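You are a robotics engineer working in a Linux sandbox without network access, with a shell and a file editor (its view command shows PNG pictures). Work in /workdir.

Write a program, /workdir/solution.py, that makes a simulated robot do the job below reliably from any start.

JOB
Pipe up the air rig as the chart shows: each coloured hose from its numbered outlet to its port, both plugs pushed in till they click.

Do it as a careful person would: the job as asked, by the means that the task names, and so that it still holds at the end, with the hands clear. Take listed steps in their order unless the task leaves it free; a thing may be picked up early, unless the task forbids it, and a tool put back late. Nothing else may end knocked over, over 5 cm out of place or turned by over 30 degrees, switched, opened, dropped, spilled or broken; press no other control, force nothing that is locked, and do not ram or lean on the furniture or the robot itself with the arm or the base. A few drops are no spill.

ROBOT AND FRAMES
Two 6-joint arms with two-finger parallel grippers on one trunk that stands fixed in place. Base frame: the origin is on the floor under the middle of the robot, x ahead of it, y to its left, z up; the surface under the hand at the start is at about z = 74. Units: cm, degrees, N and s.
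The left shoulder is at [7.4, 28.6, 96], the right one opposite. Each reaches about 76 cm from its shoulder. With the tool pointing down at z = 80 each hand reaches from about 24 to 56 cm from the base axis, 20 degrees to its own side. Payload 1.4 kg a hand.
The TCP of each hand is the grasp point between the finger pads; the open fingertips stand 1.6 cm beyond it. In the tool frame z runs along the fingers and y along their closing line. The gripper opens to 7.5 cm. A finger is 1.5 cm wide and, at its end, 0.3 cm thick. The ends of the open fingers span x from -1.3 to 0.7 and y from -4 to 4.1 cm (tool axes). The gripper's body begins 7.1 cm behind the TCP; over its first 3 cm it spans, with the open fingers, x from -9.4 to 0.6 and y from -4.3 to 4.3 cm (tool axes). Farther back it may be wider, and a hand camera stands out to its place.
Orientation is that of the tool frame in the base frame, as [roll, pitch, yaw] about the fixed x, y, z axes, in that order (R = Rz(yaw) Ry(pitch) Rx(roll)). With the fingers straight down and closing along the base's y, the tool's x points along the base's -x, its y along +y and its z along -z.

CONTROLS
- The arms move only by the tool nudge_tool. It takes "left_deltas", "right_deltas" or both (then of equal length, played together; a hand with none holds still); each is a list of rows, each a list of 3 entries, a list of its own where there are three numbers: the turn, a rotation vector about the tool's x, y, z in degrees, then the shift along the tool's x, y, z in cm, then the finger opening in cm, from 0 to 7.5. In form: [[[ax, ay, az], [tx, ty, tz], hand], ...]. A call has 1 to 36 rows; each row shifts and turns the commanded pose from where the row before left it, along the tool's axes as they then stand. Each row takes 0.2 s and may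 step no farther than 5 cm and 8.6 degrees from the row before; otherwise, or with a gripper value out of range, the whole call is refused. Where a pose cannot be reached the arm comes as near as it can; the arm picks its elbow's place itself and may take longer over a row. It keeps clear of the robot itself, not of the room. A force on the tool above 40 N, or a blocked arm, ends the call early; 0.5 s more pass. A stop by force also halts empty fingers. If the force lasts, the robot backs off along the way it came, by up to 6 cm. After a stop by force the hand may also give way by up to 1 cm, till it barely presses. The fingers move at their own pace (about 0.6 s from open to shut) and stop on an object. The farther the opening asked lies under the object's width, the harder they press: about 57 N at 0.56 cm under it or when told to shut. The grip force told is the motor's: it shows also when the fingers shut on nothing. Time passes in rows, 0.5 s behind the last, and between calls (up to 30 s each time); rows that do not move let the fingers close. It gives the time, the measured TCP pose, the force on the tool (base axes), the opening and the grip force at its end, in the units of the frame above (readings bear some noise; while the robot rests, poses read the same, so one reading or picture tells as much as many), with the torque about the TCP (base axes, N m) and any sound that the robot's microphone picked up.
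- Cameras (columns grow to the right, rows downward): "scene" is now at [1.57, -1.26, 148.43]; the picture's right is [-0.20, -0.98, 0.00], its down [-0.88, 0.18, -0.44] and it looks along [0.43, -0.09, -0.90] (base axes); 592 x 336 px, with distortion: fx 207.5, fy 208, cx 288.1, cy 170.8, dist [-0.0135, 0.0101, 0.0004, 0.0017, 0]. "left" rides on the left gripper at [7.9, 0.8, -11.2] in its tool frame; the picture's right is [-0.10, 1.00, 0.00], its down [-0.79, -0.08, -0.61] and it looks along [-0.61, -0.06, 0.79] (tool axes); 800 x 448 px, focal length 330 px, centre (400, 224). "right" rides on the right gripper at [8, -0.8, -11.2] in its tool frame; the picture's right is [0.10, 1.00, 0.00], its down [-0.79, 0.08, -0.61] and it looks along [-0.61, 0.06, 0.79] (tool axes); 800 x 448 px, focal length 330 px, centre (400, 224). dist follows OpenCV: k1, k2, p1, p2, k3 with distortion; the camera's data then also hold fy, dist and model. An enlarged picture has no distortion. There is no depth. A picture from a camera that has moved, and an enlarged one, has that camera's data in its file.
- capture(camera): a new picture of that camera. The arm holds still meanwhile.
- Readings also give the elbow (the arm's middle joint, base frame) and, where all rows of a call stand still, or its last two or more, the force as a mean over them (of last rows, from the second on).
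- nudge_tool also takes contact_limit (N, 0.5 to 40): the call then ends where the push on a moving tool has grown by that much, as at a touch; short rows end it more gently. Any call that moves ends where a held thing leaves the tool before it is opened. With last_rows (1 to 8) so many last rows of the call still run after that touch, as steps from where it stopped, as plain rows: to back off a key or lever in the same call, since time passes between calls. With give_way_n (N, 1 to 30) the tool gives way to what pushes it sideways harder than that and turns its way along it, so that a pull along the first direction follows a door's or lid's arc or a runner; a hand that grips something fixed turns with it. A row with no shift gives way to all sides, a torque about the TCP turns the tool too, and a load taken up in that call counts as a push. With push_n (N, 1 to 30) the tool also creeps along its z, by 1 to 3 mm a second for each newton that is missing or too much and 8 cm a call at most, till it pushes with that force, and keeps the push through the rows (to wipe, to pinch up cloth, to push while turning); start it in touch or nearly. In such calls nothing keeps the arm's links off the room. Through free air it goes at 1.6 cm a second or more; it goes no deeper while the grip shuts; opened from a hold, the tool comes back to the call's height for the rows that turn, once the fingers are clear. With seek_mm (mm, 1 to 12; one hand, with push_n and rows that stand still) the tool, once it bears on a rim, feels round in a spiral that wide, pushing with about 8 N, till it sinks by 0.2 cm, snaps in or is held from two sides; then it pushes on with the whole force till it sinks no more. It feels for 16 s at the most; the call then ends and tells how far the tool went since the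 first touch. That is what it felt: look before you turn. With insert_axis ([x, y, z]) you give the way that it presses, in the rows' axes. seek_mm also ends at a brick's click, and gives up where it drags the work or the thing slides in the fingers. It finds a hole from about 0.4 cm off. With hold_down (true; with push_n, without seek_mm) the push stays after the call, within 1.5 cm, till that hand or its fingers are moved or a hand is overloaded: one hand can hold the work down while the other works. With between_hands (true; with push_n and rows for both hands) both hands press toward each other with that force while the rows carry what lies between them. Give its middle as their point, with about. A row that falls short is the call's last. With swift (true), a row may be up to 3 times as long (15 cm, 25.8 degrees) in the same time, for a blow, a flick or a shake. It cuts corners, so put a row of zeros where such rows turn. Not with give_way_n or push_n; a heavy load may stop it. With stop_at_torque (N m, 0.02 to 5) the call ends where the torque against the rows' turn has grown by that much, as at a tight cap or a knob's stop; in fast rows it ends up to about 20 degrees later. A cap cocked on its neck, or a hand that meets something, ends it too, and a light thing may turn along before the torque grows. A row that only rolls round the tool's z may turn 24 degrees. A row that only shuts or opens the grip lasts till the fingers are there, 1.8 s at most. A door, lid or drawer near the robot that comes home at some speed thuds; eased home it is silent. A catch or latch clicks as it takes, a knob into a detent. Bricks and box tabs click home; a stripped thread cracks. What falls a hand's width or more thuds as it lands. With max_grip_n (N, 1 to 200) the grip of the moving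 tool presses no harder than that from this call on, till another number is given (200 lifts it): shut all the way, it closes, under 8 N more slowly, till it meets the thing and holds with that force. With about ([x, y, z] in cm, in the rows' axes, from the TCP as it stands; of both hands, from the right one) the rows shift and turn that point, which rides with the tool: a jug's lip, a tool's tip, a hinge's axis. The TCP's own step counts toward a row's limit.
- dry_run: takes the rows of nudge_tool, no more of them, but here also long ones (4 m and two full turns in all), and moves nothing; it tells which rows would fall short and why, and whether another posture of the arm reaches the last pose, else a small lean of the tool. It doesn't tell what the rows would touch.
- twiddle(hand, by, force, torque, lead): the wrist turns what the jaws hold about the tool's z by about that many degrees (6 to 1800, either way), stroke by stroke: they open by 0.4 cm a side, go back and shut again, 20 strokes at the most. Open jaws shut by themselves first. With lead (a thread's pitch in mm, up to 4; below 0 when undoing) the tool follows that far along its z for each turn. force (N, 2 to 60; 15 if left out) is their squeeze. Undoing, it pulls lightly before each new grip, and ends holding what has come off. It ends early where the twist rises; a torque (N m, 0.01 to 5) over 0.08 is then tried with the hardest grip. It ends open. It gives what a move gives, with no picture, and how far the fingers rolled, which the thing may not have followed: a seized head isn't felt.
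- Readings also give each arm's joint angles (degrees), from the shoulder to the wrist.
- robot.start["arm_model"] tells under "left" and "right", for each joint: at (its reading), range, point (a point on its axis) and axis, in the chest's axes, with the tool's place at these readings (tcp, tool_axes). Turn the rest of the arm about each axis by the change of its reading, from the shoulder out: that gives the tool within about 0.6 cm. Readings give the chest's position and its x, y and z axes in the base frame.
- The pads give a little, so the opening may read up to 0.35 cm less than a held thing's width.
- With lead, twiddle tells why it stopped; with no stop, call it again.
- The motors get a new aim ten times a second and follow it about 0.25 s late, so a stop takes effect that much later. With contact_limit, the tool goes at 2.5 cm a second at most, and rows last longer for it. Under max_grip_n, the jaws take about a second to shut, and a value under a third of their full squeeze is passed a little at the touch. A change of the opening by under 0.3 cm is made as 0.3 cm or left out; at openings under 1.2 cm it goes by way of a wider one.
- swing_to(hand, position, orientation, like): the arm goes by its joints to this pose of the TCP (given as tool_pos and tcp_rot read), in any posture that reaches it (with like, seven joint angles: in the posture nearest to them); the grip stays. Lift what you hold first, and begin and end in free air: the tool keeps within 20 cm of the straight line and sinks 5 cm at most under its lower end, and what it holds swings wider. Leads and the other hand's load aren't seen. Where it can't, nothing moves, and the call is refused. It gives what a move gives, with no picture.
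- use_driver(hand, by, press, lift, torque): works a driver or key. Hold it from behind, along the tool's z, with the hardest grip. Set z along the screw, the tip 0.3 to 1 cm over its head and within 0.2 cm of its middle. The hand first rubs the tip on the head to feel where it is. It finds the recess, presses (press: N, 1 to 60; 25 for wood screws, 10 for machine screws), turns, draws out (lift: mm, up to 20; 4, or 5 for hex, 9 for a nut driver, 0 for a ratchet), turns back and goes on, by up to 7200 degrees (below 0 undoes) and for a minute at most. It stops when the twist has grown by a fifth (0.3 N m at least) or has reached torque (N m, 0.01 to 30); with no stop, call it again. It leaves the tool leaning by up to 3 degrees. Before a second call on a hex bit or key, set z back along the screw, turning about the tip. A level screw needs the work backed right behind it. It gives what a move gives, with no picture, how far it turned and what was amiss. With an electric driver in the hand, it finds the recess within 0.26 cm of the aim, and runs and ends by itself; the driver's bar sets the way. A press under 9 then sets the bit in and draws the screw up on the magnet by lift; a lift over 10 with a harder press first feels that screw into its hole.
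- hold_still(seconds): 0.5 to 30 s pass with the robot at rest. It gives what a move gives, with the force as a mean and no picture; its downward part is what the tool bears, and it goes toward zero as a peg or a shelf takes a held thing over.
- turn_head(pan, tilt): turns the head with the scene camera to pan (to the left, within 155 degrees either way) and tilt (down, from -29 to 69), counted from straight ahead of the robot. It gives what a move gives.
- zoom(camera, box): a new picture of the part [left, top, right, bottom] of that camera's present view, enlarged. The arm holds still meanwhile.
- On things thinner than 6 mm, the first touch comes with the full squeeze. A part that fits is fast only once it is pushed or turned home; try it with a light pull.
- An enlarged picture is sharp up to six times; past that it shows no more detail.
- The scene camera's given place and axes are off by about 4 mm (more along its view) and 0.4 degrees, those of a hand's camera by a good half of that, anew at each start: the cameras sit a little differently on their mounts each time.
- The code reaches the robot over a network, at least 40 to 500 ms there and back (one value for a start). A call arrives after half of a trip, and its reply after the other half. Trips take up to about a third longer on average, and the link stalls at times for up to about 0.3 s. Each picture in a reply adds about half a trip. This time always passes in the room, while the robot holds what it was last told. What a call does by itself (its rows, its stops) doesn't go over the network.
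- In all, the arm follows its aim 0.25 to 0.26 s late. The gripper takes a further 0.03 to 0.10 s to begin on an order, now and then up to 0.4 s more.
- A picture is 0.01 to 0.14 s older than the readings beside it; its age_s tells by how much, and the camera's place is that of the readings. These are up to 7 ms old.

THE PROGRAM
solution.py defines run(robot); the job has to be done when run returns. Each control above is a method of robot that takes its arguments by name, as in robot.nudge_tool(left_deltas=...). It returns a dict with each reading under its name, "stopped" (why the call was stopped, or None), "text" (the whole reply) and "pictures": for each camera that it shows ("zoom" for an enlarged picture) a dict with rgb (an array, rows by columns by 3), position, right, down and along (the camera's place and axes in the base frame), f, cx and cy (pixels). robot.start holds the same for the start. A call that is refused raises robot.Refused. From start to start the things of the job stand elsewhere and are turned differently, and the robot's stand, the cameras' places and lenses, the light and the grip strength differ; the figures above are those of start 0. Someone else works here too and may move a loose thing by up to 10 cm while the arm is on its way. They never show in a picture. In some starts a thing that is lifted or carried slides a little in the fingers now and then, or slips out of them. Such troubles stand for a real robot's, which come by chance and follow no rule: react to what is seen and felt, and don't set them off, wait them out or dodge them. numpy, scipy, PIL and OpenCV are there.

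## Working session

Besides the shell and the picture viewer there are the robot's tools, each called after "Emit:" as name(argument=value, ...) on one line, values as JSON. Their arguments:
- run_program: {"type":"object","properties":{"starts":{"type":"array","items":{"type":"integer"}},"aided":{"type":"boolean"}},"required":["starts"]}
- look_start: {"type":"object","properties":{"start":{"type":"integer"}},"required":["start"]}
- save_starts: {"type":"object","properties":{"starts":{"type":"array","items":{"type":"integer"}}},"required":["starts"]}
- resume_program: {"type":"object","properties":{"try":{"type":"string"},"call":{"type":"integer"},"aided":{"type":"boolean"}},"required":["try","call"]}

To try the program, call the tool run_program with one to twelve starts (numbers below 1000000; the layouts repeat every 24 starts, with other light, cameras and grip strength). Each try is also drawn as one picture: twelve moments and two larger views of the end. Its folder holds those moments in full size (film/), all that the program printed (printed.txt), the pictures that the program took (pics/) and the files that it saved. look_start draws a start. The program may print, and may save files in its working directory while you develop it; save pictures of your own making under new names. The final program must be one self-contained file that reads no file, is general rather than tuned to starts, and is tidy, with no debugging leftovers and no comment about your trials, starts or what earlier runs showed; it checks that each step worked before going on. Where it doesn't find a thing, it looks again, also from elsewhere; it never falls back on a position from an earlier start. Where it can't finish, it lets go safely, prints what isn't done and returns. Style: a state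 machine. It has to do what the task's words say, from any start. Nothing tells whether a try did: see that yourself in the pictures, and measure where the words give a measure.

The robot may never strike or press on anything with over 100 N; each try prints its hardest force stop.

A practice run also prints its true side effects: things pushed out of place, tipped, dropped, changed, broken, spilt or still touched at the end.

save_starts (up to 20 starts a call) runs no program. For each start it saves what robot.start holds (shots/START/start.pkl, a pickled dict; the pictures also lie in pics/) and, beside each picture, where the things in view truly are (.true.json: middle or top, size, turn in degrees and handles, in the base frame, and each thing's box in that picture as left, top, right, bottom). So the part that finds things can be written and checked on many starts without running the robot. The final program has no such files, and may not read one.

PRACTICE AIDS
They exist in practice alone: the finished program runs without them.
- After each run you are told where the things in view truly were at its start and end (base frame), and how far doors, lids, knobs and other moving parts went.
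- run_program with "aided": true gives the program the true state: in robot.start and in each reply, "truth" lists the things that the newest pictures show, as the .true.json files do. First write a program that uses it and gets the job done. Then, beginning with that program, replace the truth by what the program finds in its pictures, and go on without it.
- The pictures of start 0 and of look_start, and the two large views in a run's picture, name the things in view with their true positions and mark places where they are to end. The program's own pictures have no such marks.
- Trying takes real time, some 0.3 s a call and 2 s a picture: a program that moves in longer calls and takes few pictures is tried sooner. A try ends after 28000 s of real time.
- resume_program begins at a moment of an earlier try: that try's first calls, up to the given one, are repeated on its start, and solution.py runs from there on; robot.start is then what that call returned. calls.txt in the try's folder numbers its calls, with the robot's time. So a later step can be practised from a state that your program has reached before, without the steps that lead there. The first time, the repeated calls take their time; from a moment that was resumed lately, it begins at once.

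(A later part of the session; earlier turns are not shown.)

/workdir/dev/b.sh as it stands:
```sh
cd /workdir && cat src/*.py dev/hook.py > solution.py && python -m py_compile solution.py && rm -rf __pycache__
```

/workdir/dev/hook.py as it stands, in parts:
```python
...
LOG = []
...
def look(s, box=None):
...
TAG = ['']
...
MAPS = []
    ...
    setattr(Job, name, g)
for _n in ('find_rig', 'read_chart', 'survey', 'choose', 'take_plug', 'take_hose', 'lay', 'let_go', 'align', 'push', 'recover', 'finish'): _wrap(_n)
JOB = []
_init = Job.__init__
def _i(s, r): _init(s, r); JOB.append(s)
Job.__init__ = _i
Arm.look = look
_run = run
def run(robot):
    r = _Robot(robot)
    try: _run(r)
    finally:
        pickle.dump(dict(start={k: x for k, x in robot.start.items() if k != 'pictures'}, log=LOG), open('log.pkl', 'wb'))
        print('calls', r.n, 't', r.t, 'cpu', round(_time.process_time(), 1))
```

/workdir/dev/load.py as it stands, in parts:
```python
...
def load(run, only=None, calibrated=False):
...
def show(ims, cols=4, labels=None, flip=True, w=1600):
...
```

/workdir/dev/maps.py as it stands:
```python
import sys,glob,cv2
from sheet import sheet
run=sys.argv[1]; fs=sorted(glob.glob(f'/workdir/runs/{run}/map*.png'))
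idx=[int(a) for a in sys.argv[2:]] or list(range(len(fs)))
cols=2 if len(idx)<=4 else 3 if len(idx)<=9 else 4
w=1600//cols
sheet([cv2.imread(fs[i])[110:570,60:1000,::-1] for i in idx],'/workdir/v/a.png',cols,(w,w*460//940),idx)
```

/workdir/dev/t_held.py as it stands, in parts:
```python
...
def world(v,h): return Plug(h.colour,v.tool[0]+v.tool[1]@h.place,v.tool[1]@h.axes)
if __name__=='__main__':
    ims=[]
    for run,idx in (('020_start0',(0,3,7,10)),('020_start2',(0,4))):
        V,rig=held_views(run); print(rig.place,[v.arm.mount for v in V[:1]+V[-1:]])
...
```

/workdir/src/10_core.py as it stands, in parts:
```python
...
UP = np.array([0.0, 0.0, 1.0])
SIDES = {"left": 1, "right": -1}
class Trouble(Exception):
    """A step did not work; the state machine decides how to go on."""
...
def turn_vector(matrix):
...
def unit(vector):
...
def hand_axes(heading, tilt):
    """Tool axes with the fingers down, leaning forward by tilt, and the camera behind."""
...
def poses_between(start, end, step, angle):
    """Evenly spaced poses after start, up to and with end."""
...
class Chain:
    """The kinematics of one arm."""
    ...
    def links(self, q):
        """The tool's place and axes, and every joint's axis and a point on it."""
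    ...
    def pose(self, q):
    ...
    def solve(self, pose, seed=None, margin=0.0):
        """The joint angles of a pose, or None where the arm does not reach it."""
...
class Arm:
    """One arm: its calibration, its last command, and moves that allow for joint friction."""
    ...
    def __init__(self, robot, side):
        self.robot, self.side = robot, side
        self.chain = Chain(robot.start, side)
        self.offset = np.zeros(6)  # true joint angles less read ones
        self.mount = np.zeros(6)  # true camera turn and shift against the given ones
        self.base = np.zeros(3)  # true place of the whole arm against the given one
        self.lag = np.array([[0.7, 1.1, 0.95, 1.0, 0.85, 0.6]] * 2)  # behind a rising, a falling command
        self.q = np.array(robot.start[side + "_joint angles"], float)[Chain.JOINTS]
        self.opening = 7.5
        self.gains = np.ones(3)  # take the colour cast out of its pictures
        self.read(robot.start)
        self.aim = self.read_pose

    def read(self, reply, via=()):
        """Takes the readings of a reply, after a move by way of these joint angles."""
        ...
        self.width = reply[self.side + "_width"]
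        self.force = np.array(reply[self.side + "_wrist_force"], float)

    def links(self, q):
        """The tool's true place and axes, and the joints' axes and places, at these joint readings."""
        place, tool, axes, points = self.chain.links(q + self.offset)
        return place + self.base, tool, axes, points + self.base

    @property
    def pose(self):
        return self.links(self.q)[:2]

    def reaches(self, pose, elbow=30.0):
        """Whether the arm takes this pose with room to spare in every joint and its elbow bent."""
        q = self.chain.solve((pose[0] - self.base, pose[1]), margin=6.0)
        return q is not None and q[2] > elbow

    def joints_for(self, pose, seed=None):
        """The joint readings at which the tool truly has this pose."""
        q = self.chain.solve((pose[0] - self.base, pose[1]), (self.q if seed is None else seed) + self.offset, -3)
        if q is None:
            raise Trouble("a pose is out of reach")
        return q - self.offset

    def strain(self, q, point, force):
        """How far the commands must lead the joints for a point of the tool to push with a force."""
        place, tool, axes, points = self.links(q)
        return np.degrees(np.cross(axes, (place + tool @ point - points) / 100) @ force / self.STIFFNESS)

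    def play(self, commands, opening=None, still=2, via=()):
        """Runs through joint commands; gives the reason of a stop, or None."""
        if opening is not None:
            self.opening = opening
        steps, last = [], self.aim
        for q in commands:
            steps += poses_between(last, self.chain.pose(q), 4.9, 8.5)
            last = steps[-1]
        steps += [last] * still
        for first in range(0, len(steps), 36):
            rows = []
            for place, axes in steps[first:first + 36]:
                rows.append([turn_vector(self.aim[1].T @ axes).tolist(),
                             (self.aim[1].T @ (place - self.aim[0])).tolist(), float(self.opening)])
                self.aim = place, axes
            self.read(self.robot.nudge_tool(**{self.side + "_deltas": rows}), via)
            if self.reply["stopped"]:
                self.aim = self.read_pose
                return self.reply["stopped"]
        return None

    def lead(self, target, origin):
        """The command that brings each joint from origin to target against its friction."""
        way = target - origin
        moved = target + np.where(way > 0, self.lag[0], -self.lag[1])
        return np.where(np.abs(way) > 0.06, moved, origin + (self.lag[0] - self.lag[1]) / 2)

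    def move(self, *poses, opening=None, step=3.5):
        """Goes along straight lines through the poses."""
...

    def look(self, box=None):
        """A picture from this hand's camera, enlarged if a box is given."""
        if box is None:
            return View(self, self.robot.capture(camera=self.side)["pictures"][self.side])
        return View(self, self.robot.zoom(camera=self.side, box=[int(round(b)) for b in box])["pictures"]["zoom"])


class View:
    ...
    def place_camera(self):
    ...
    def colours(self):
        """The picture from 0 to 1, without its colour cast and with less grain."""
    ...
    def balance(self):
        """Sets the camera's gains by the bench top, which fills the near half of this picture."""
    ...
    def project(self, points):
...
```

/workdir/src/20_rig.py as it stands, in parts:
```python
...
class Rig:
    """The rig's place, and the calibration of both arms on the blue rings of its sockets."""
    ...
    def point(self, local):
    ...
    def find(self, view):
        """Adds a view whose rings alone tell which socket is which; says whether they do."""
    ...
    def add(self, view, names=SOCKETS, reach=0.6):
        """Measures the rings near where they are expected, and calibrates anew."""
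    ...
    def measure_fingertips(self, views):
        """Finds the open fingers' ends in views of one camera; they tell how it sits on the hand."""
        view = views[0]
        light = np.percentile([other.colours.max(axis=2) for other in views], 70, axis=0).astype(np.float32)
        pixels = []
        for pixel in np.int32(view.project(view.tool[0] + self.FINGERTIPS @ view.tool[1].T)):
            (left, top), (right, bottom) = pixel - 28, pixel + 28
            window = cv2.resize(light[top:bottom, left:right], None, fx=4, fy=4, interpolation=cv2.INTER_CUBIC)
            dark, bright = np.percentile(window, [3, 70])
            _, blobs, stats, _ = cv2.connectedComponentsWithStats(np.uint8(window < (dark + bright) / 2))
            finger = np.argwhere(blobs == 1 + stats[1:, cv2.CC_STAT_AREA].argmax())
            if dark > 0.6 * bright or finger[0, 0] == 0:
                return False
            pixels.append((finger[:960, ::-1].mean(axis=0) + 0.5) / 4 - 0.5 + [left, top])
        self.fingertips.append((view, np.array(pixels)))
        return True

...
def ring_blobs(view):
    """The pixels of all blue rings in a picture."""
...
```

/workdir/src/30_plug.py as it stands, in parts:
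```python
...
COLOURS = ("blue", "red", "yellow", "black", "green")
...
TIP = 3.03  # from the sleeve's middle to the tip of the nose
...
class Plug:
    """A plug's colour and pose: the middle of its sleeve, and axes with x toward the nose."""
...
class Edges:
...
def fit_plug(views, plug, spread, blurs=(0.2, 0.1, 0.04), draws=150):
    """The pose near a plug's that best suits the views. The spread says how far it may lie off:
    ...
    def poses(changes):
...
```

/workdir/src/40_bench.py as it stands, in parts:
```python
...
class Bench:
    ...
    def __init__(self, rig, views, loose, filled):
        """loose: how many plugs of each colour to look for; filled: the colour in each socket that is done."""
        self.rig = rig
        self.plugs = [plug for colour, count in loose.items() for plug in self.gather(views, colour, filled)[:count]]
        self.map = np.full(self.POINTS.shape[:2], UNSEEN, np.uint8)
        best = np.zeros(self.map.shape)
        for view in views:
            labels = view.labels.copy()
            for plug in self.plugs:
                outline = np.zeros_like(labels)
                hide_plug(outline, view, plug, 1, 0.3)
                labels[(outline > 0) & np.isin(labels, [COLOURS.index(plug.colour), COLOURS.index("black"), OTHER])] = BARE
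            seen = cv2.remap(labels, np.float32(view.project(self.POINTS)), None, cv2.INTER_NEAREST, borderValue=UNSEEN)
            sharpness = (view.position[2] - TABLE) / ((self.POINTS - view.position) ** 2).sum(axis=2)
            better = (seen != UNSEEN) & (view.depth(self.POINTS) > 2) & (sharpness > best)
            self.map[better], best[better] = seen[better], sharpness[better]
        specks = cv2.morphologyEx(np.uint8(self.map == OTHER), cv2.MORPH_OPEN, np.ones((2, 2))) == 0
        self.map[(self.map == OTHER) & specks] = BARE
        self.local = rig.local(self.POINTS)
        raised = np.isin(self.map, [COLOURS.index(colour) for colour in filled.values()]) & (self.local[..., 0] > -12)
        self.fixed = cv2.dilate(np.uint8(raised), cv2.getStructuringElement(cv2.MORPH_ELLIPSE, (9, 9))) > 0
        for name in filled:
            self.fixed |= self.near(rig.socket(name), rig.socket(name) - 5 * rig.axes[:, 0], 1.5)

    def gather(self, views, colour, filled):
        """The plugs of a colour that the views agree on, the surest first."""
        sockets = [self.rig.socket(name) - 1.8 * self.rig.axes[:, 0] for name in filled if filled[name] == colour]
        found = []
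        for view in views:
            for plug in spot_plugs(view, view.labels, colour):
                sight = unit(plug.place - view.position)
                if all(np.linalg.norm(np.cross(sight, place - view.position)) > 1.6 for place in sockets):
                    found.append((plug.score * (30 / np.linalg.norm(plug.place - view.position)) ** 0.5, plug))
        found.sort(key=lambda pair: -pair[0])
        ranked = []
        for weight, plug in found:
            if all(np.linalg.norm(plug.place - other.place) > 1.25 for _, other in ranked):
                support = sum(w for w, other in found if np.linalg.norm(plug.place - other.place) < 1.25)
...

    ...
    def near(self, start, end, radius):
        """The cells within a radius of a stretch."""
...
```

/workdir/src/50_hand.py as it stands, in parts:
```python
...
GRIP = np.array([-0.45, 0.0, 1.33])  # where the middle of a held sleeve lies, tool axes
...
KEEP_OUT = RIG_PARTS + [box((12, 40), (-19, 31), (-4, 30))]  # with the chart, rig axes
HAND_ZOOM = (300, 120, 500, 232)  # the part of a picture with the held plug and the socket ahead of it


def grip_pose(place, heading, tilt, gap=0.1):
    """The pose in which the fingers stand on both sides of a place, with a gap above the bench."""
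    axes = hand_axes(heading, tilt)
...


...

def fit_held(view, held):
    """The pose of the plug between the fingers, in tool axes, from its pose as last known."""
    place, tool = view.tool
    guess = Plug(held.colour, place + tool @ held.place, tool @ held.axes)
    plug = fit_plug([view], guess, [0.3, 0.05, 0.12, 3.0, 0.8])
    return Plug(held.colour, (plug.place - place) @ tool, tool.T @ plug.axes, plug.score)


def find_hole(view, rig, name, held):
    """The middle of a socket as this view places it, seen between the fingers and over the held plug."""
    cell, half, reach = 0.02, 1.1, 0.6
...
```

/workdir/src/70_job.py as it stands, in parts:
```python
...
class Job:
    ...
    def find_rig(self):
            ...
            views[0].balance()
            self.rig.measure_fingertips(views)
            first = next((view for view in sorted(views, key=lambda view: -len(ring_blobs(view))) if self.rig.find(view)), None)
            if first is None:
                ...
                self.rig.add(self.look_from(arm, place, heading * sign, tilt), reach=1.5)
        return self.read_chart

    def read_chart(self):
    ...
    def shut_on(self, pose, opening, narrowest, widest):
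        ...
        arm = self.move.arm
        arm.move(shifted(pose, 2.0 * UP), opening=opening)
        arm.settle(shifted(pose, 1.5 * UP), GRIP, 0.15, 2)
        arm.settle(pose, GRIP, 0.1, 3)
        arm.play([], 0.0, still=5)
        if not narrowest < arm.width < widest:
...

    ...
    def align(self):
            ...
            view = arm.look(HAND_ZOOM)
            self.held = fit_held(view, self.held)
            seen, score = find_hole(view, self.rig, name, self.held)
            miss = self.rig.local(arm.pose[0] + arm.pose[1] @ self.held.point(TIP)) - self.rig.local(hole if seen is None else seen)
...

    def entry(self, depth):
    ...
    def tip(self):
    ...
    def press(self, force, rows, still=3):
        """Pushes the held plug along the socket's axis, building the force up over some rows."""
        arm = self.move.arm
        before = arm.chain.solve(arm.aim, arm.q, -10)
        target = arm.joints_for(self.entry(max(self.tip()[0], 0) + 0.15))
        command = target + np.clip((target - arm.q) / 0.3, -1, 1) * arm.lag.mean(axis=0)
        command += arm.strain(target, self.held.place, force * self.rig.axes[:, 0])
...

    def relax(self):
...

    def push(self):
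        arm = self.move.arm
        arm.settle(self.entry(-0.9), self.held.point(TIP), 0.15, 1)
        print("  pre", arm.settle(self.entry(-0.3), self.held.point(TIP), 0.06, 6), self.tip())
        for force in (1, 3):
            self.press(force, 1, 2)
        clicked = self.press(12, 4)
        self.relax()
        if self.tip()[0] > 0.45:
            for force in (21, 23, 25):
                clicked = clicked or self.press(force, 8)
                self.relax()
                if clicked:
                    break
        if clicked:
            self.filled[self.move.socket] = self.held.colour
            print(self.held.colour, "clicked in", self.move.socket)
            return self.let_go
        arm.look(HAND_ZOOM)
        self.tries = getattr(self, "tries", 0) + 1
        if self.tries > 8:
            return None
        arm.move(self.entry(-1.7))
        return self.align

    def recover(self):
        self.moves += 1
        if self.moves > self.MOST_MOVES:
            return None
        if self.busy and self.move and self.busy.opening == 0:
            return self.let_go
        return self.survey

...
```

View /workdir/v/a.png

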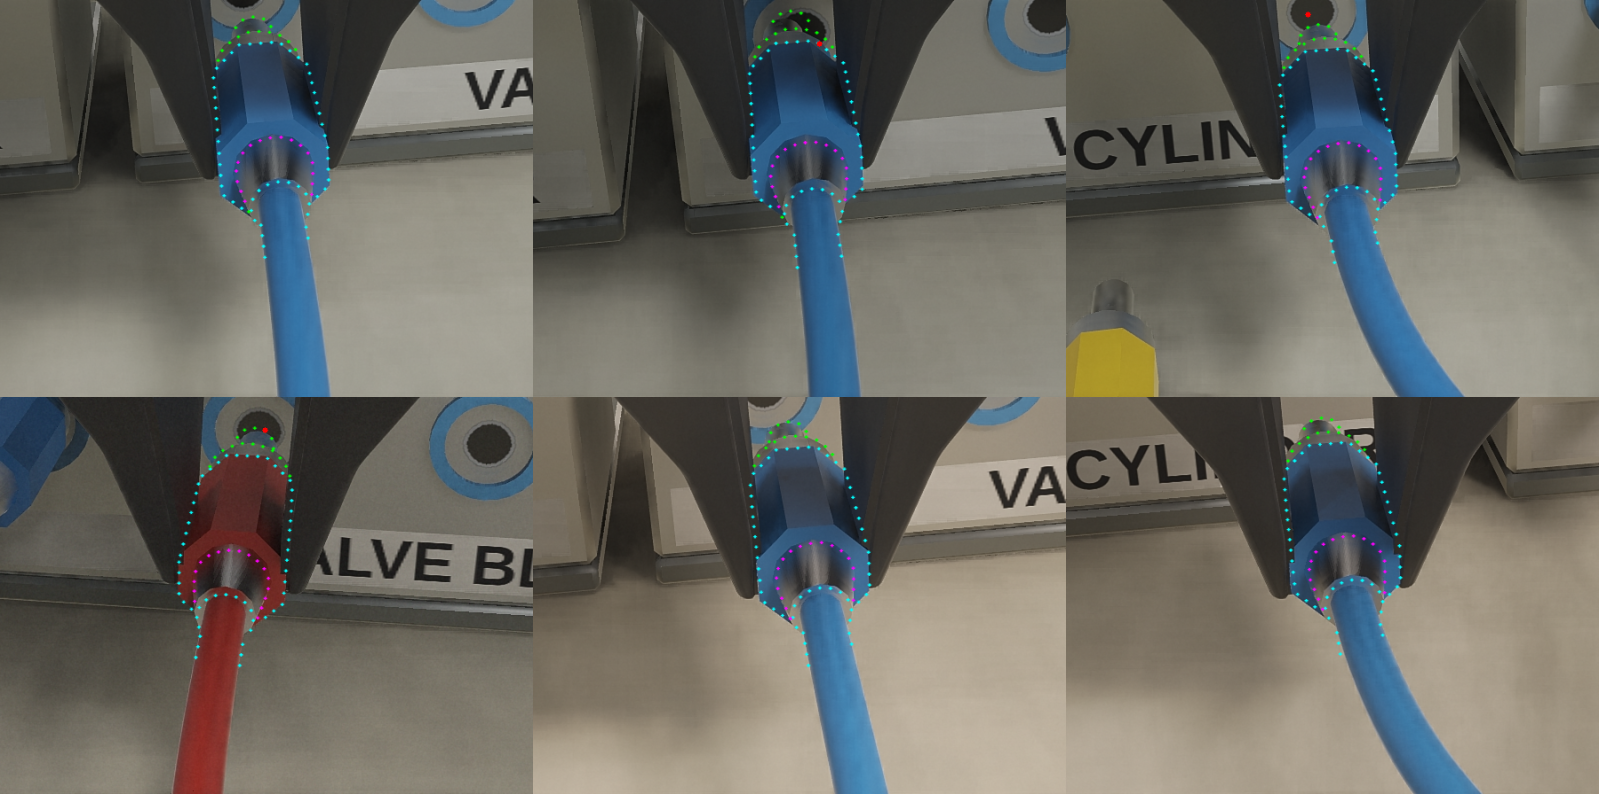

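```bash
cd /workdir
cat > dev/exp_fric.py <<'E'
import pickle
def run(robot):
    arms = {s: Arm(robot, s) for s in SIDES}
    P = lambda x, y, z, h, t: (np.array([x, y, z], float), hand_axes(h, t))
    for s, k in SIDES.items(): arms[s].move(P(24, 44*k, 95, 0, 5), opening=7.5)
    rnd = np.random.default_rng(1); L = []
    for s, k in SIDES.items():
        a = arms[s]
        for ip, (x, y, h) in enumerate(((39, 30, 0), (34, 12, -25), (39, -6, 0))):
            c = P(x, y*k, 84, h*k, 30); a.move(shifted(c, [0, 0, 6])); a.move(c)
            for i in range(26):
                size = (0.1, 0.2, 0.5, 1.5, 0.15, 3.0)[i % 6]
                d = unit(rnd.normal(size=3)) * size
                if (a.pose[0] - c[0]) @ d > 0: d = -d
                q0 = a.chain.solve(a.read_pose, a.q, -5); t = a.chain.solve((a.read_pose[0] + d, c[1]), q0, -5)
                cmd = a.lead(t, q0); prev = a.chain.solve(a.aim, q0, -5)
                n = 1 if i % 2 else 3
                a.play([prev + (cmd - prev) * (j + 1) / n for j in range(n)])
                q1 = a.chain.solve(a.read_pose, a.q, -5); F = a.force; q2 = q1
                if i % 5 == 0: a.play([], still=6); q2 = a.chain.solve(a.read_pose, a.q, -5)
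                L.append((s, ip, n, q0, t, prev, cmd, q1, q2, F))
        a.move(P(24, 44*k, 95, 0, 5))
    pickle.dump(L, open('fric.pkl', 'wb'))
def shifted(p, d): return p[0] + d, p[1]
E
cat src/10_core.py dev/exp_fric.py > solution.py
```

```text
(no output)
```

Emit:
run_program(starts=[0,2,5], aided=true)

```text
start 0: the program ran to its end; ended at 323 s after 208 calls; force stops 0; side effects: none; picture: runs/021_start0/film.png
truly, at the start (base frame, cm): blue air hose middle [27.2, -10.3, 74.3]; blue hose plug middle [37.5, -4.2, 74.6], turned -77.0 degrees; blue hose plug middle [39.2, -11.2, 74.6], turned -77.0 degrees; red air hose middle [30.0, -24.5, 74.3]; red hose plug middle [41.3, -20.8, 74.6], turned -90.0 degrees; red hose plug middle [41.4, -28.0, 74.6], turned -90.0 degrees; yellow air hose middle [29.3, 15.0, 74.3]; yellow hose plug middle [42.3, 19.2, 74.6], turned -87.0 degrees; yellow hose plug middle [42.6, 12.0, 74.6], turned -87.0 degrees; black air hose middle [33.9, 1.0, 74.3]; black hose plug middle [44.9, 2.7, 74.6], turned -89.0 degrees; black hose plug middle [45.0, -4.5, 74.6], turned -89.0 degrees; green air hose middle [42.5, -37.7, 74.3]; green hose plug middle [56.1, -39.2, 74.6], turned -112.0 degrees; green hose plug middle [53.5, -45.9, 74.6], turned -112.0 degrees
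truly, at the end (base frame, cm): blue air hose middle [27.2, -10.3, 74.3]; blue hose plug middle [37.5, -4.2, 74.6], turned -77.0 degrees; blue hose plug middle [39.2, -11.2, 74.6], turned -77.0 degrees; red air hose middle [30.0, -24.5, 74.3]; red hose plug middle [41.3, -20.8, 74.6], turned -90.0 degrees; red hose plug middle [41.4, -28.0, 74.6], turned -90.0 degrees; yellow air hose middle [29.3, 15.0, 74.3]; yellow hose plug middle [42.3, 19.2, 74.6], turned -87.0 degrees; yellow hose plug middle [42.6, 12.0, 74.6], turned -87.0 degrees; black air hose middle [33.9, 1.0, 74.3]; black hose plug middle [44.9, 2.7, 74.6], turned -89.0 degrees; black hose plug middle [45.0, -4.5, 74.6], turned -89.0 degrees; green air hose middle [42.5, -37.7, 74.3]; green hose plug middle [56.1, -39.2, 74.6], turned -112.0 degrees; green hose plug middle [53.5, -45.9, 74.6], turned -112.0 degrees

start 2: the program ran to its end; ended at 408 s after 208 calls; force stops 0; side effects: none; picture: runs/021_start2/film.png
truly, at the start (base frame, cm): blue air hose middle [32.2, 3.4, 74.3]; blue hose plug middle [44.0, 4.8, 74.6], turned -100.0 degrees; blue hose plug middle [42.7, -2.2, 74.6], turned -100.0 degrees; red air hose middle [31.3, -8.4, 74.3]; red hose plug middle [43.2, -7.9, 74.6], turned -106.0 degrees; red hose plug middle [41.3, -14.9, 74.6], turned -106.0 degrees; yellow air hose middle [52.7, 40.7, 74.3]; yellow hose plug middle [66.3, 39.5, 74.6], turned -110.0 degrees; yellow hose plug middle [63.8, 32.8, 74.6], turned -110.0 degrees; black air hose middle [33.4, 21.1, 74.3]; black hose plug middle [45.0, 24.2, 74.6], turned -92.0 degrees; black hose plug middle [44.7, 17.0, 74.6], turned -92.0 degrees; green air hose middle [31.3, -30.9, 74.3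]; green hose plug middle [44.2, -26.5, 74.6], turned -86.0 degrees; green hose plug middle [44.7, -33.7, 74.6], turned -86.0 degrees
truly, at the end (base frame, cm): blue air hose middle [32.2, 3.4, 74.3]; blue hose plug middle [44.0, 4.8, 74.6], turned -100.0 degrees; blue hose plug middle [42.7, -2.2, 74.6], turned -100.0 degrees; red air hose middle [31.3, -8.4, 74.3]; red hose plug middle [43.2, -7.9, 74.6], turned -106.0 degrees; red hose plug middle [41.3, -14.9, 74.6], turned -106.0 degrees; yellow air hose middle [52.7, 40.7, 74.3]; yellow hose plug middle [66.3, 39.5, 74.6], turned -110.0 degrees; yellow hose plug middle [63.8, 32.8, 74.6], turned -110.0 degrees; black air hose middle [33.4, 21.1, 74.3]; black hose plug middle [45.0, 24.2, 74.6], turned -92.0 degrees; black hose plug middle [44.7, 17.0, 74.6], turned -92.0 degrees; green air hose middle [31.3, -30.9, 74.3]; green hose plug middle [44.2, -26.5, 74.6], turned -86.0 degrees; green hose plug middle [44.7, -33.7, 74.6], turned -86.0 degrees

start 5: the program ran to its end; ended at 391 s after 208 calls; force stops 0; side effects: none; picture: runs/021_start5/film.png
truly, at the start (base frame, cm): blue air hose middle [26.1, -0.4, 74.3]; blue hose plug middle [35.4, 6.9, 74.6], turned -70.0 degrees; blue hose plug middle [38.0, 0.4, 74.6], turned -68.0 degrees; red air hose middle [31.5, -24.1, 74.3]; red hose plug middle [39.9, -15.6, 74.6], turned -62.0 degrees; red hose plug middle [43.3, -22.0, 74.6], turned -62.0 degrees; yellow air hose middle [35.4, 32.3, 74.3]; yellow hose plug middle [49.0, 32.0, 74.6], turned -106.0 degrees; yellow hose plug middle [47.0, 25.1, 74.6], turned -106.0 degrees; black air hose middle [33.6, 14.1, 74.3]; black hose plug middle [45.5, 12.7, 74.6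], turned -114.0 degrees; black hose plug middle [42.6, 6.2, 74.6], turned -115.0 degrees; green air hose middle [55.7, -28.0, 74.3]; green hose plug middle [68.6, -22.6, 74.6], turned -118.0 degrees; green hose plug middle [65.2, -29.0, 74.6], turned -118.0 degrees
truly, at the end (base frame, cm): blue air hose middle [26.1, -0.4, 74.3]; blue hose plug middle [35.4, 6.9, 74.6], turned -70.0 degrees; blue hose plug middle [38.0, 0.4, 74.6], turned -68.0 degrees; red air hose middle [31.5, -24.1, 74.3]; red hose plug middle [39.9, -15.6, 74.6], turned -62.0 degrees; red hose plug middle [43.3, -22.0, 74.6], turned -62.0 degrees; yellow air hose middle [35.4, 32.3, 74.3]; yellow hose plug middle [49.0, 32.0, 74.6], turned -106.0 degrees; yellow hose plug middle [47.0, 25.1, 74.6], turned -106.0 degrees; black air hose middle [33.6, 14.1, 74.3]; black hose plug middle [45.5, 12.7, 74.6], turned -114.0 degrees; black hose plug middle [42.6, 6.2, 74.6], turned -115.0 degrees; green air hose middle [55.7, -28.0, 74.3]; green hose plug middle [68.6, -22.6, 74.6], turned -118.0 degrees; green hose plug middle [65.2, -29.0, 74.6], turned -118.0 degrees
```

```bash
cd /workdir/dev && cat > t_fric.py <<'E'
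import pickle,numpy as np,cv2
np.set_printoptions(precision=2,suppress=True,linewidth=200)
rows=[]
for n in (0,2,5):
    L=pickle.load(open(f'../runs/021_start{n}/fric.pkl','rb'))
    print(n,'creep',np.abs([l[8]-l[7] for l in L]).max(0))
    for s in ('left','right'):
        M=[l for l in L if l[0]==s]; row=[]
        for j in range(6):
            im=np.full((260,266,3),255,np.uint8)
            P=lambda x,y:(int(133+np.sign(x)*np.sqrt(abs(x))*55),int(130-y*60))
            for y in (-2,-1,0,1,2): cv2.line(im,P(-9,y),P(9,y),(210,210,210))
            for x in (-4,-1,-.25,0,.25,1,4): cv2.line(im,P(x,-3),P(x,3),(210,210,210))
            for l in M:
                _,ip,k,q0,t,prev,cmd,q1,q2,F=l
                cv2.circle(im,P(q1[j]-q0[j],cmd[j]-q1[j]),2 if k==1 else 3,[(255,0,0),(0,160,0),(0,0,255)][ip],-1 if k==1 else 1)
            cv2.putText(im,f'{n} {s} j{j+1}',(2,12),0,0.45,(0,0,0)); cv2.rectangle(im,(0,0),(265,259),(0,0,0)); row.append(im)
        rows.append(np.hstack(row))
cv2.imwrite('../v/a.png',np.vstack(rows[:4]))
E
python t_fric.py
```

```text
0 creep [0.15 0.11 0.37 0.26 0.18 0.36]
2 creep [0.07 0.07 0.16 0.18 0.11 0.12]
5 creep [0.14 0.23 0.15 0.19 0.17 0.14]
```

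View /workdir/v/a.png

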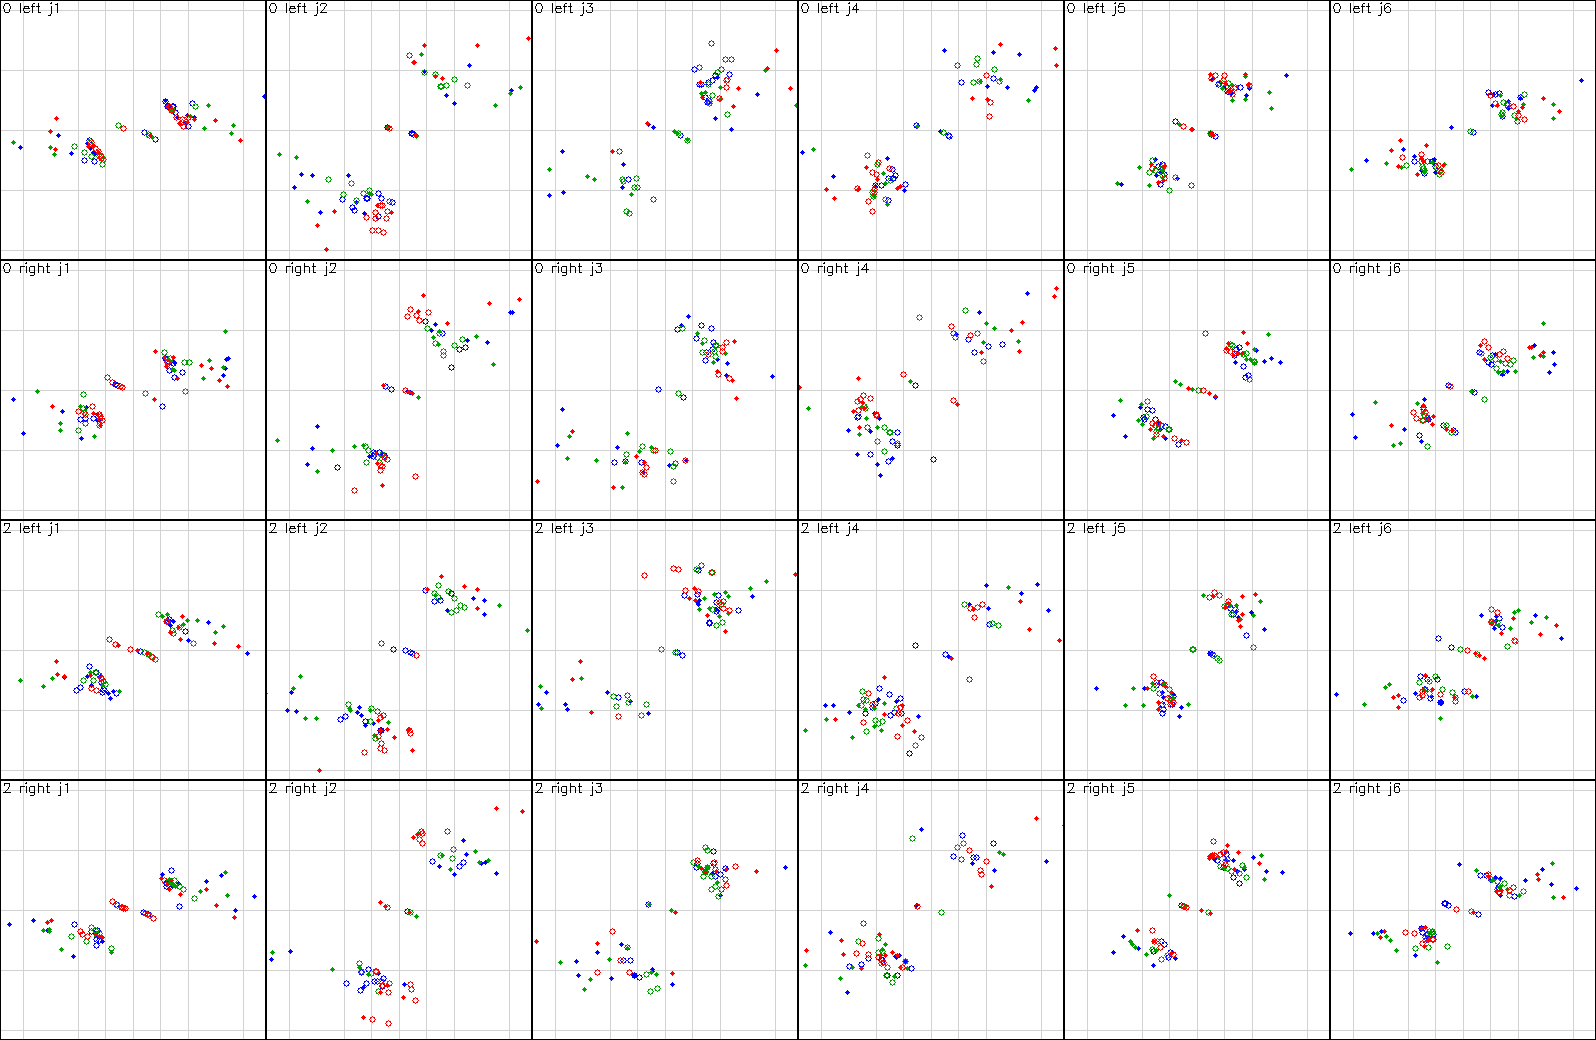

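```bash
cd /workdir/dev && cat > t_cal2.py <<'E'
from load import *
def calib2(run,quiet=False,only=None):
    arms,V=load(run,only=only); rig=Rig(arms)
    for s in SIDES:
        W=[v for v in V if v.arm.side==s and v.log['tag']=='find_rig']
        W[0].balance(); ok=rig.measure_fingertips(W[:4])
        first=next(v for v in sorted(W[:4],key=lambda v:-len(ring_blobs(v))) if rig.find(v))
        for v in sorted(W[:4],key=lambda v:np.linalg.norm(v.q-first.q))[1:]+W[4:]: rig.add(v,reach=1.5)
        if not quiet: print(s,ok,arms[s].offset,arms[s].mount,arms[s].base,[(v.i,len(n),np.round(np.abs(v.slack).max(),2)) for v,n,p in rig.sightings if v.arm.side==s])
    for v in V: v.place_camera()
    return arms,V,rig
if __name__=='__main__':
  ims=[]
  for run in ('020_start0','020_start2'):
    arms,V,rig=calib2(run,only=lambda i,l:l['tag']=='find_rig')
    for v,p in rig.fingertips:
        q=v.project(v.tool[0]+rig.FINGERTIPS@v.tool[1].T); print(p.ravel(),q.ravel())
        im=cv2.resize(v.rgb[130:260,280:520],None,fx=4,fy=4,interpolation=cv2.INTER_CUBIC)
        for a,c in ((p,(255,0,0)),(q,(0,255,0))):
            for x in a: cv2.circle(im,tuple(np.int32((x-[280,130]+.5)*4)),2,c,-1)
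        ims.append(im)
  show(ims,2)
E
OMP_NUM_THREADS=1 python t_cal2.py
```

```text
left True [-0.    0.35  0.15 -0.23 -0.58  0.03] [-0.06  0.08  0.11 -0.03 -0.22 -0.32] [-0.    0.    0.24] [(3, 10, np.float64(0.1)), (1, 5, np.float64(0.12)), (2, 5, np.float64(0.11)), (4, 5, np.float64(0.1)), (5, 8, np.float64(0.19)), (6, 7, np.float64(0.2))]
right True [-0.19  0.88 -0.22  3.26  0.14  0.04] [-0.12 -0.66  1.4  -0.19  0.37 -0.05] [ 0.42 -0.04 -0.08] [(8, 7, np.float64(0.19)), (9, 5, np.float64(0.13)), (10, 10, np.float64(0.13)), (7, 2, np.float64(0.15)), (11, 7, np.float64(0.09)), (12, 9, np.float64(0.08)), (13, 9, np.float64(0.11))]
[312.93 193.86 487.68 179.1 ] [313.27 193.54 487.29 179.07]
[317.92 172.26 496.35 172.77] [318.09 167.26 495.99 178.38]
left True [-0.    0.46  0.12  1.77 -2.85  1.47] [0.04 0.07 0.05 0.05 0.05 0.18] [ 0.  -0.   0.1] [(3, 10, np.float64(0.14)), (1, 7, np.float64(0.09)), (2, 7, np.float64(0.15)), (4, 6, np.float64(0.05)), (5, 9, np.float64(0.16)), (6, 8, np.float64(0.17))]
right True [-0.32  0.18  0.42  0.82  0.33  2.08] [-0.14  0.07  0.07  0.17 -0.11  0.04] [-0.39 -0.25  0.22] [(10, 10, np.float64(0.17)), (8, 5, np.float64(0.1)), (9, 6, np.float64(0.09)), (11, 4, np.float64(0.1)), (12, 10, np.float64(0.09)), (13, 9, np.float64(0.16))]
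[308.68 188.01 489.19 172.34] [309.07 187.89 488.86 172.45]
[305.45 176.21 485.2  190.78] [305.85 176.   485.03 190.79]
```

View /workdir/v/a.png

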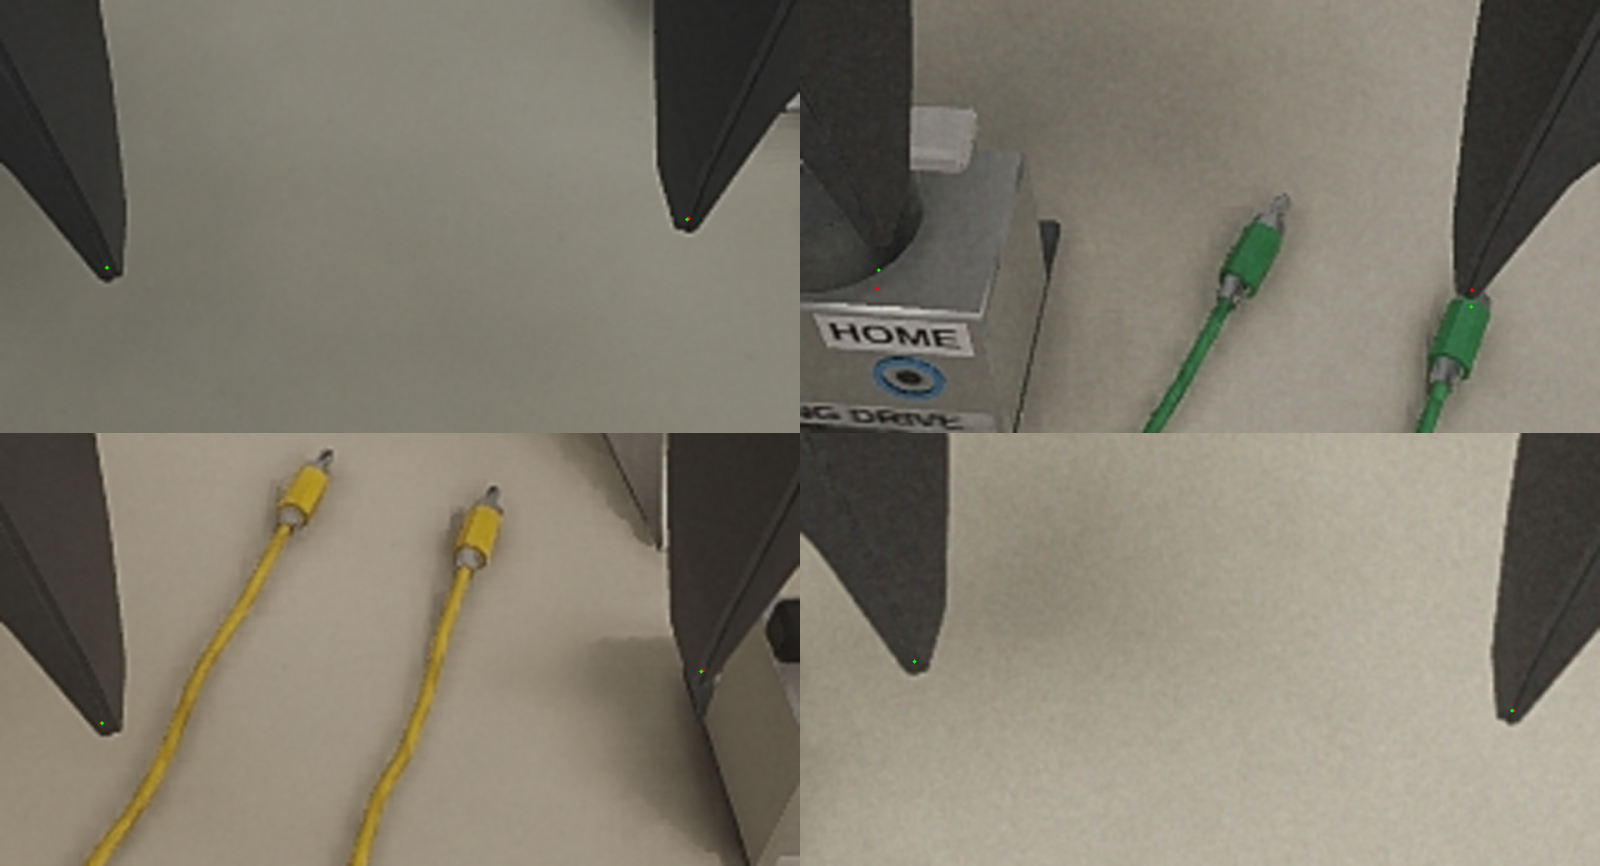

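```bash
cd /workdir/dev && OMP_NUM_THREADS=1 python - <<'E'
from load import *
for n in (0,2,5):
    L=pickle.load(open(f'../runs/021_start{n}/fric.pkl','rb')); st=pickle.load(open(f'../shots/{n}/start.pkl','rb'))
    for s in SIDES:
        c=Chain(st,s); A=[];b=[]
        for _,ip,k,q0,t,prev,cmd,q1,q2,F in [l for l in L if l[0]==s]:
            p,R,ax,pt=c.links(q1); J=np.vstack([np.cross(ax,(p-pt)/100).T,ax.T])
            A.append(np.c_[-(np.linalg.inv(J.T)*np.radians(cmd-q1))[:3],np.eye(3)]); b.append(F)
        A=np.vstack(A);b=np.concatenate(b); K=np.linalg.lstsq(A,b,rcond=None)[0]
        print(n,s,K,(A@K-b).std(),b.std())
E
```

```text
0 left [33.37 47.14 35.83  2.56 18.87  1.58  0.26  0.15  0.01] 1.2389410343205716 3.6615780889984566
0 right [ 61.46  54.8   38.67   3.79 -16.49  -3.02   0.57   0.62   0.13] 1.3158146423534982 4.1850855658706845
2 left [46.08 50.02 43.12  1.54  3.57 11.18 -0.33  0.9  -0.04] 1.3170829877498083 3.9181429972266635
2 right [24.88 50.14 41.45  6.15 23.76 10.59  0.23  0.44  0.18] 1.0905984294780084 3.9014985058289415
5 left [44.65 50.36 43.1   5.31 -6.45 10.78  0.04 -0.49  0.19] 0.9838071729748766 3.8023412715456177
5 right [37.06 50.01 40.26  4.71 16.62  3.45 -0.73 -0.58  0.29] 1.0871812457233032 3.7056802445638355
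```

```bash
cd /workdir && python - <<'E'
s=open('src/10_core.py').read()
s=s.replace("        self.lag = np.array([[0.7, 1.1, 0.95, 1.0, 0.85, 0.6]] * 2)  # behind a rising, a falling command\n","")
a=s.index("    def lead(self, target, origin):"); b=s.index("    def look(self, box=None):")
s=s[:a]+'''    @property
    def command(self):
        """The joint angles that the motors were last told."""
        q = self.chain.solve(self.aim, self.q, -10)
        return self.q if q is None else q

    def lag(self, q):
        """How far friction and play keep each joint behind a moving command; the shoulder's grows with its load."""
        span = np.linalg.norm((self.chain.pose(q)[0] - self.chain.points[0])[:2])
        return np.array([0.38, 0.027 * span, 0.8, 0.85, 0.7, 0.5]) + self.BACKLASH

    def move(self, *poses, opening=None, step=3.5):
        """Goes along straight lines through the poses."""
        path, last = [self.q], self.pose
        for pose in poses:
            for last in poses_between(last, pose, step, 2 * step):
                path.append(self.joints_for(last, path[-1]))
        commands = [q + 0.85 * self.lag(q) * np.clip((q - before) / 0.2, -1, 1) for before, q in zip(path, path[1:])]
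        stopped = self.play(commands, opening, via=path[1:-1])
        if stopped:
            raise Trouble("a move was stopped: " + stopped)

    def settle(self, pose, point=np.zeros(3), within=0.08, tries=5):
        """Creeps on until a point of the tool is where the pose puts it; gives the error left."""
        for attempt in range(tries + 1):
            place, axes = self.pose
            error = np.linalg.norm(place + axes @ point - pose[0] - pose[1] @ point)
            if attempt == tries or (error < within and np.linalg.norm(turn_vector(axes.T @ pose[1])) < 0.8):
                return error
            command, way, lag = self.command, self.joints_for(pose) - self.q, self.lag(self.q)
            lead = np.maximum((command - self.q) * np.sign(way), 0.8 * lag)
            moving = np.abs(way) > [0.04, 0.04, 0.05, 0.1, 0.1, 0.2]
            goal = np.where(moving, self.q + 0.9 * way + np.sign(way) * np.minimum(lead, 1.5 * lag), command)
            stopped = self.play([(command + goal) / 2, goal], still=3)
            if stopped:
                raise Trouble("a move was stopped: " + stopped)

'''+s[b:]
open('src/10_core.py','w').write(s)

s=open('src/20_rig.py').read()
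s=s.replace("light = np.percentile([other.colours.max(axis=2) for other in views], 70, axis=0).astype(np.float32)","light = np.max([other.colours.max(axis=2) for other in views], axis=0)")
s=s.replace('''        pixels = []
        for pixel in np.int32(view.project(view.tool[0] + self.FINGERTIPS @ view.tool[1].T)):''','''        pixels, expected = [], view.project(view.tool[0] + self.FINGERTIPS @ view.tool[1].T)
        for pixel in np.int32(expected):''')
s=s.replace('''        self.fingertips.append((view, np.array(pixels)))
''','''        if abs(np.diff(pixels - expected, axis=0)[0, 1]) > 4:
            return False
        self.fingertips.append((view, np.array(pixels)))
''')
open('src/20_rig.py','w').write(s)

s=open('src/40_bench.py').read()
a=s.index("        raised = np.isin("); b=s.index("    def gather(")
s=s[:a]+'''        self.fixed = np.zeros(self.map.shape, bool)  # under plugged plugs, and hoses on their way down from them
        for name, colour in filled.items():
            socket, tail = rig.socket(name), rig.socket(name) - 4 * rig.axes[:, 0]
            raised = (self.map == COLOURS.index(colour)) & self.near(tail, tail - 3 * rig.axes[:, 0], 3.5)
            self.fixed |= self.near(socket, tail, 1.5) | (cv2.dilate(np.uint8(raised), np.ones((7, 7))) > 0)

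'''+s[b:]
open('src/40_bench.py','w').write(s)

s=open('src/50_hand.py').read()
s=s.replace("HAND_ZOOM = (300, 120, 500, 232)","HAND_ZOOM = (290, 140, 510, 263)").replace("tilt, gap=0.1)","tilt, gap=0.15)")
a=s.index("def fit_held("); b=s.index("def find_hole(")
s=s[:a]+'''def fit_held(view, held):
    """The pose of the plug between the fingers, in tool axes. One picture hardly tells
    how far off the plug is, so its sleeve is taken to be as high in the fingers as before."""
    place, tool = view.tool
    guess = Plug(held.colour, place + tool @ held.place, tool @ held.axes)
    plug = fit_plug([view], guess, [0.4, 0.05, 0.03, 3.0, 0.8])
    return Plug(held.colour, (plug.place - place) @ tool, tool.T @ plug.axes, plug.score)


'''+s[b:]
open('src/50_hand.py','w').write(s)

s=open('src/70_job.py').read()
a=s.index("        arm.move(shifted(pose, 2.0 * UP), opening=opening)"); b=s.index("        arm.play([], 0.0, still=5)")
s=s[:a]+'''        arm.move(shifted(pose, 1.6 * UP), opening=opening)
        arm.settle(shifted(pose, 1.4 * UP), GRIP, 0.2, 2)
        arm.move(shifted(pose, 0.2 * UP), step=0.7)
        print("  down %.2f" % arm.settle(pose, GRIP, 0.12, 3), arm.pose[0] - pose[0], arm.force)
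'''+s[b:]
s=s.replace("before = arm.chain.solve(arm.aim, arm.q, -10)","before = arm.command").replace("arm.lag.mean(axis=0)","arm.lag(target)")
a=s.index("    def push(self):"); b=s.index("    def recover(self):")
s=s[:a]+'''    def push(self):
        arm = self.move.arm
        arm.move(self.entry(-0.7), step=0.6)
        print("  pre %.2f" % arm.settle(self.entry(-0.45), self.held.point(TIP), 0.06, 6), self.tip())
        for force in (1, 3):
            self.press(force, 1, 2)
        touch = self.tip()[0]
        clicked = self.press(12, 4)
        self.relax()
        entered = self.tip()[0] > touch + 0.3
        if entered:
            for force in (21, 23, 25):
                clicked = clicked or self.press(force, 8)
                self.relax()
                if clicked:
                    break
        arm.look(HAND_ZOOM)
        if clicked:
            self.filled[self.move.socket] = self.held.colour
            print(self.held.colour, "clicked in", self.move.socket)
            self.tries = 0
            return self.let_go
        if not entered:
            sight = unit(self.held.point(TIP) - self.camera)
            self.held.place = self.held.place - sight * (self.tip()[0] - 0.15) / (sight @ self.held.axes[:, 0])
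        self.tries = getattr(self, "tries", 0) + 1
        if self.tries > 4:
            return None
        arm.move(self.entry(-1.7))
        return self.align

'''+s[b:]
s=s.replace("            self.held = fit_held(view, self.held)\n","            self.held, self.camera = fit_held(view, self.held), (view.position - view.tool[0]) @ view.tool[1]\n")
s=s.replace("            self.rig.measure_fingertips(views)\n","            print(side, 'tips', self.rig.measure_fingertips(views))\n")
s=s.replace("        return self.read_chart\n","        print(self.rig.place, [arm.mount for arm in self.arms.values()])\n        return self.read_chart\n")
open('src/70_job.py','w').write(s)

s=open('dev/hook.py').read()
s=s.replace("JOB = []\n",'''JOB = []
PLAYS = []
_play = Arm.play
def play(s, commands, opening=None, still=2, via=()):
    q0 = s.q.copy(); r = _play(s, commands, opening, still, via)
    PLAYS.append(dict(n=s.robot.n, side=s.side, tag=TAG[0], k=len(MAPS), q0=q0, cmd=commands[-1] if len(commands) else None, q=s.q.copy(), stop=r, offset=s.offset, base=s.base, mount=s.mount,
        reply={k: x for k, x in s.reply.items() if k.startswith(s.side)}, snap='snap' in s.reply['text'], heard=[l for l in s.reply['text'].split('\\n') if 'heard' in l]))
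    if PLAYS[-1]['heard'] and not PLAYS[-1]['snap']: print('  HEARD', TAG[0], PLAYS[-1]['heard'])
    return r
Arm.play = play
''').replace("log=LOG)","log=LOG, plays=PLAYS)")
open('dev/hook.py','w').write(s)
E
sh dev/b.sh
```

```text
(no output)
```

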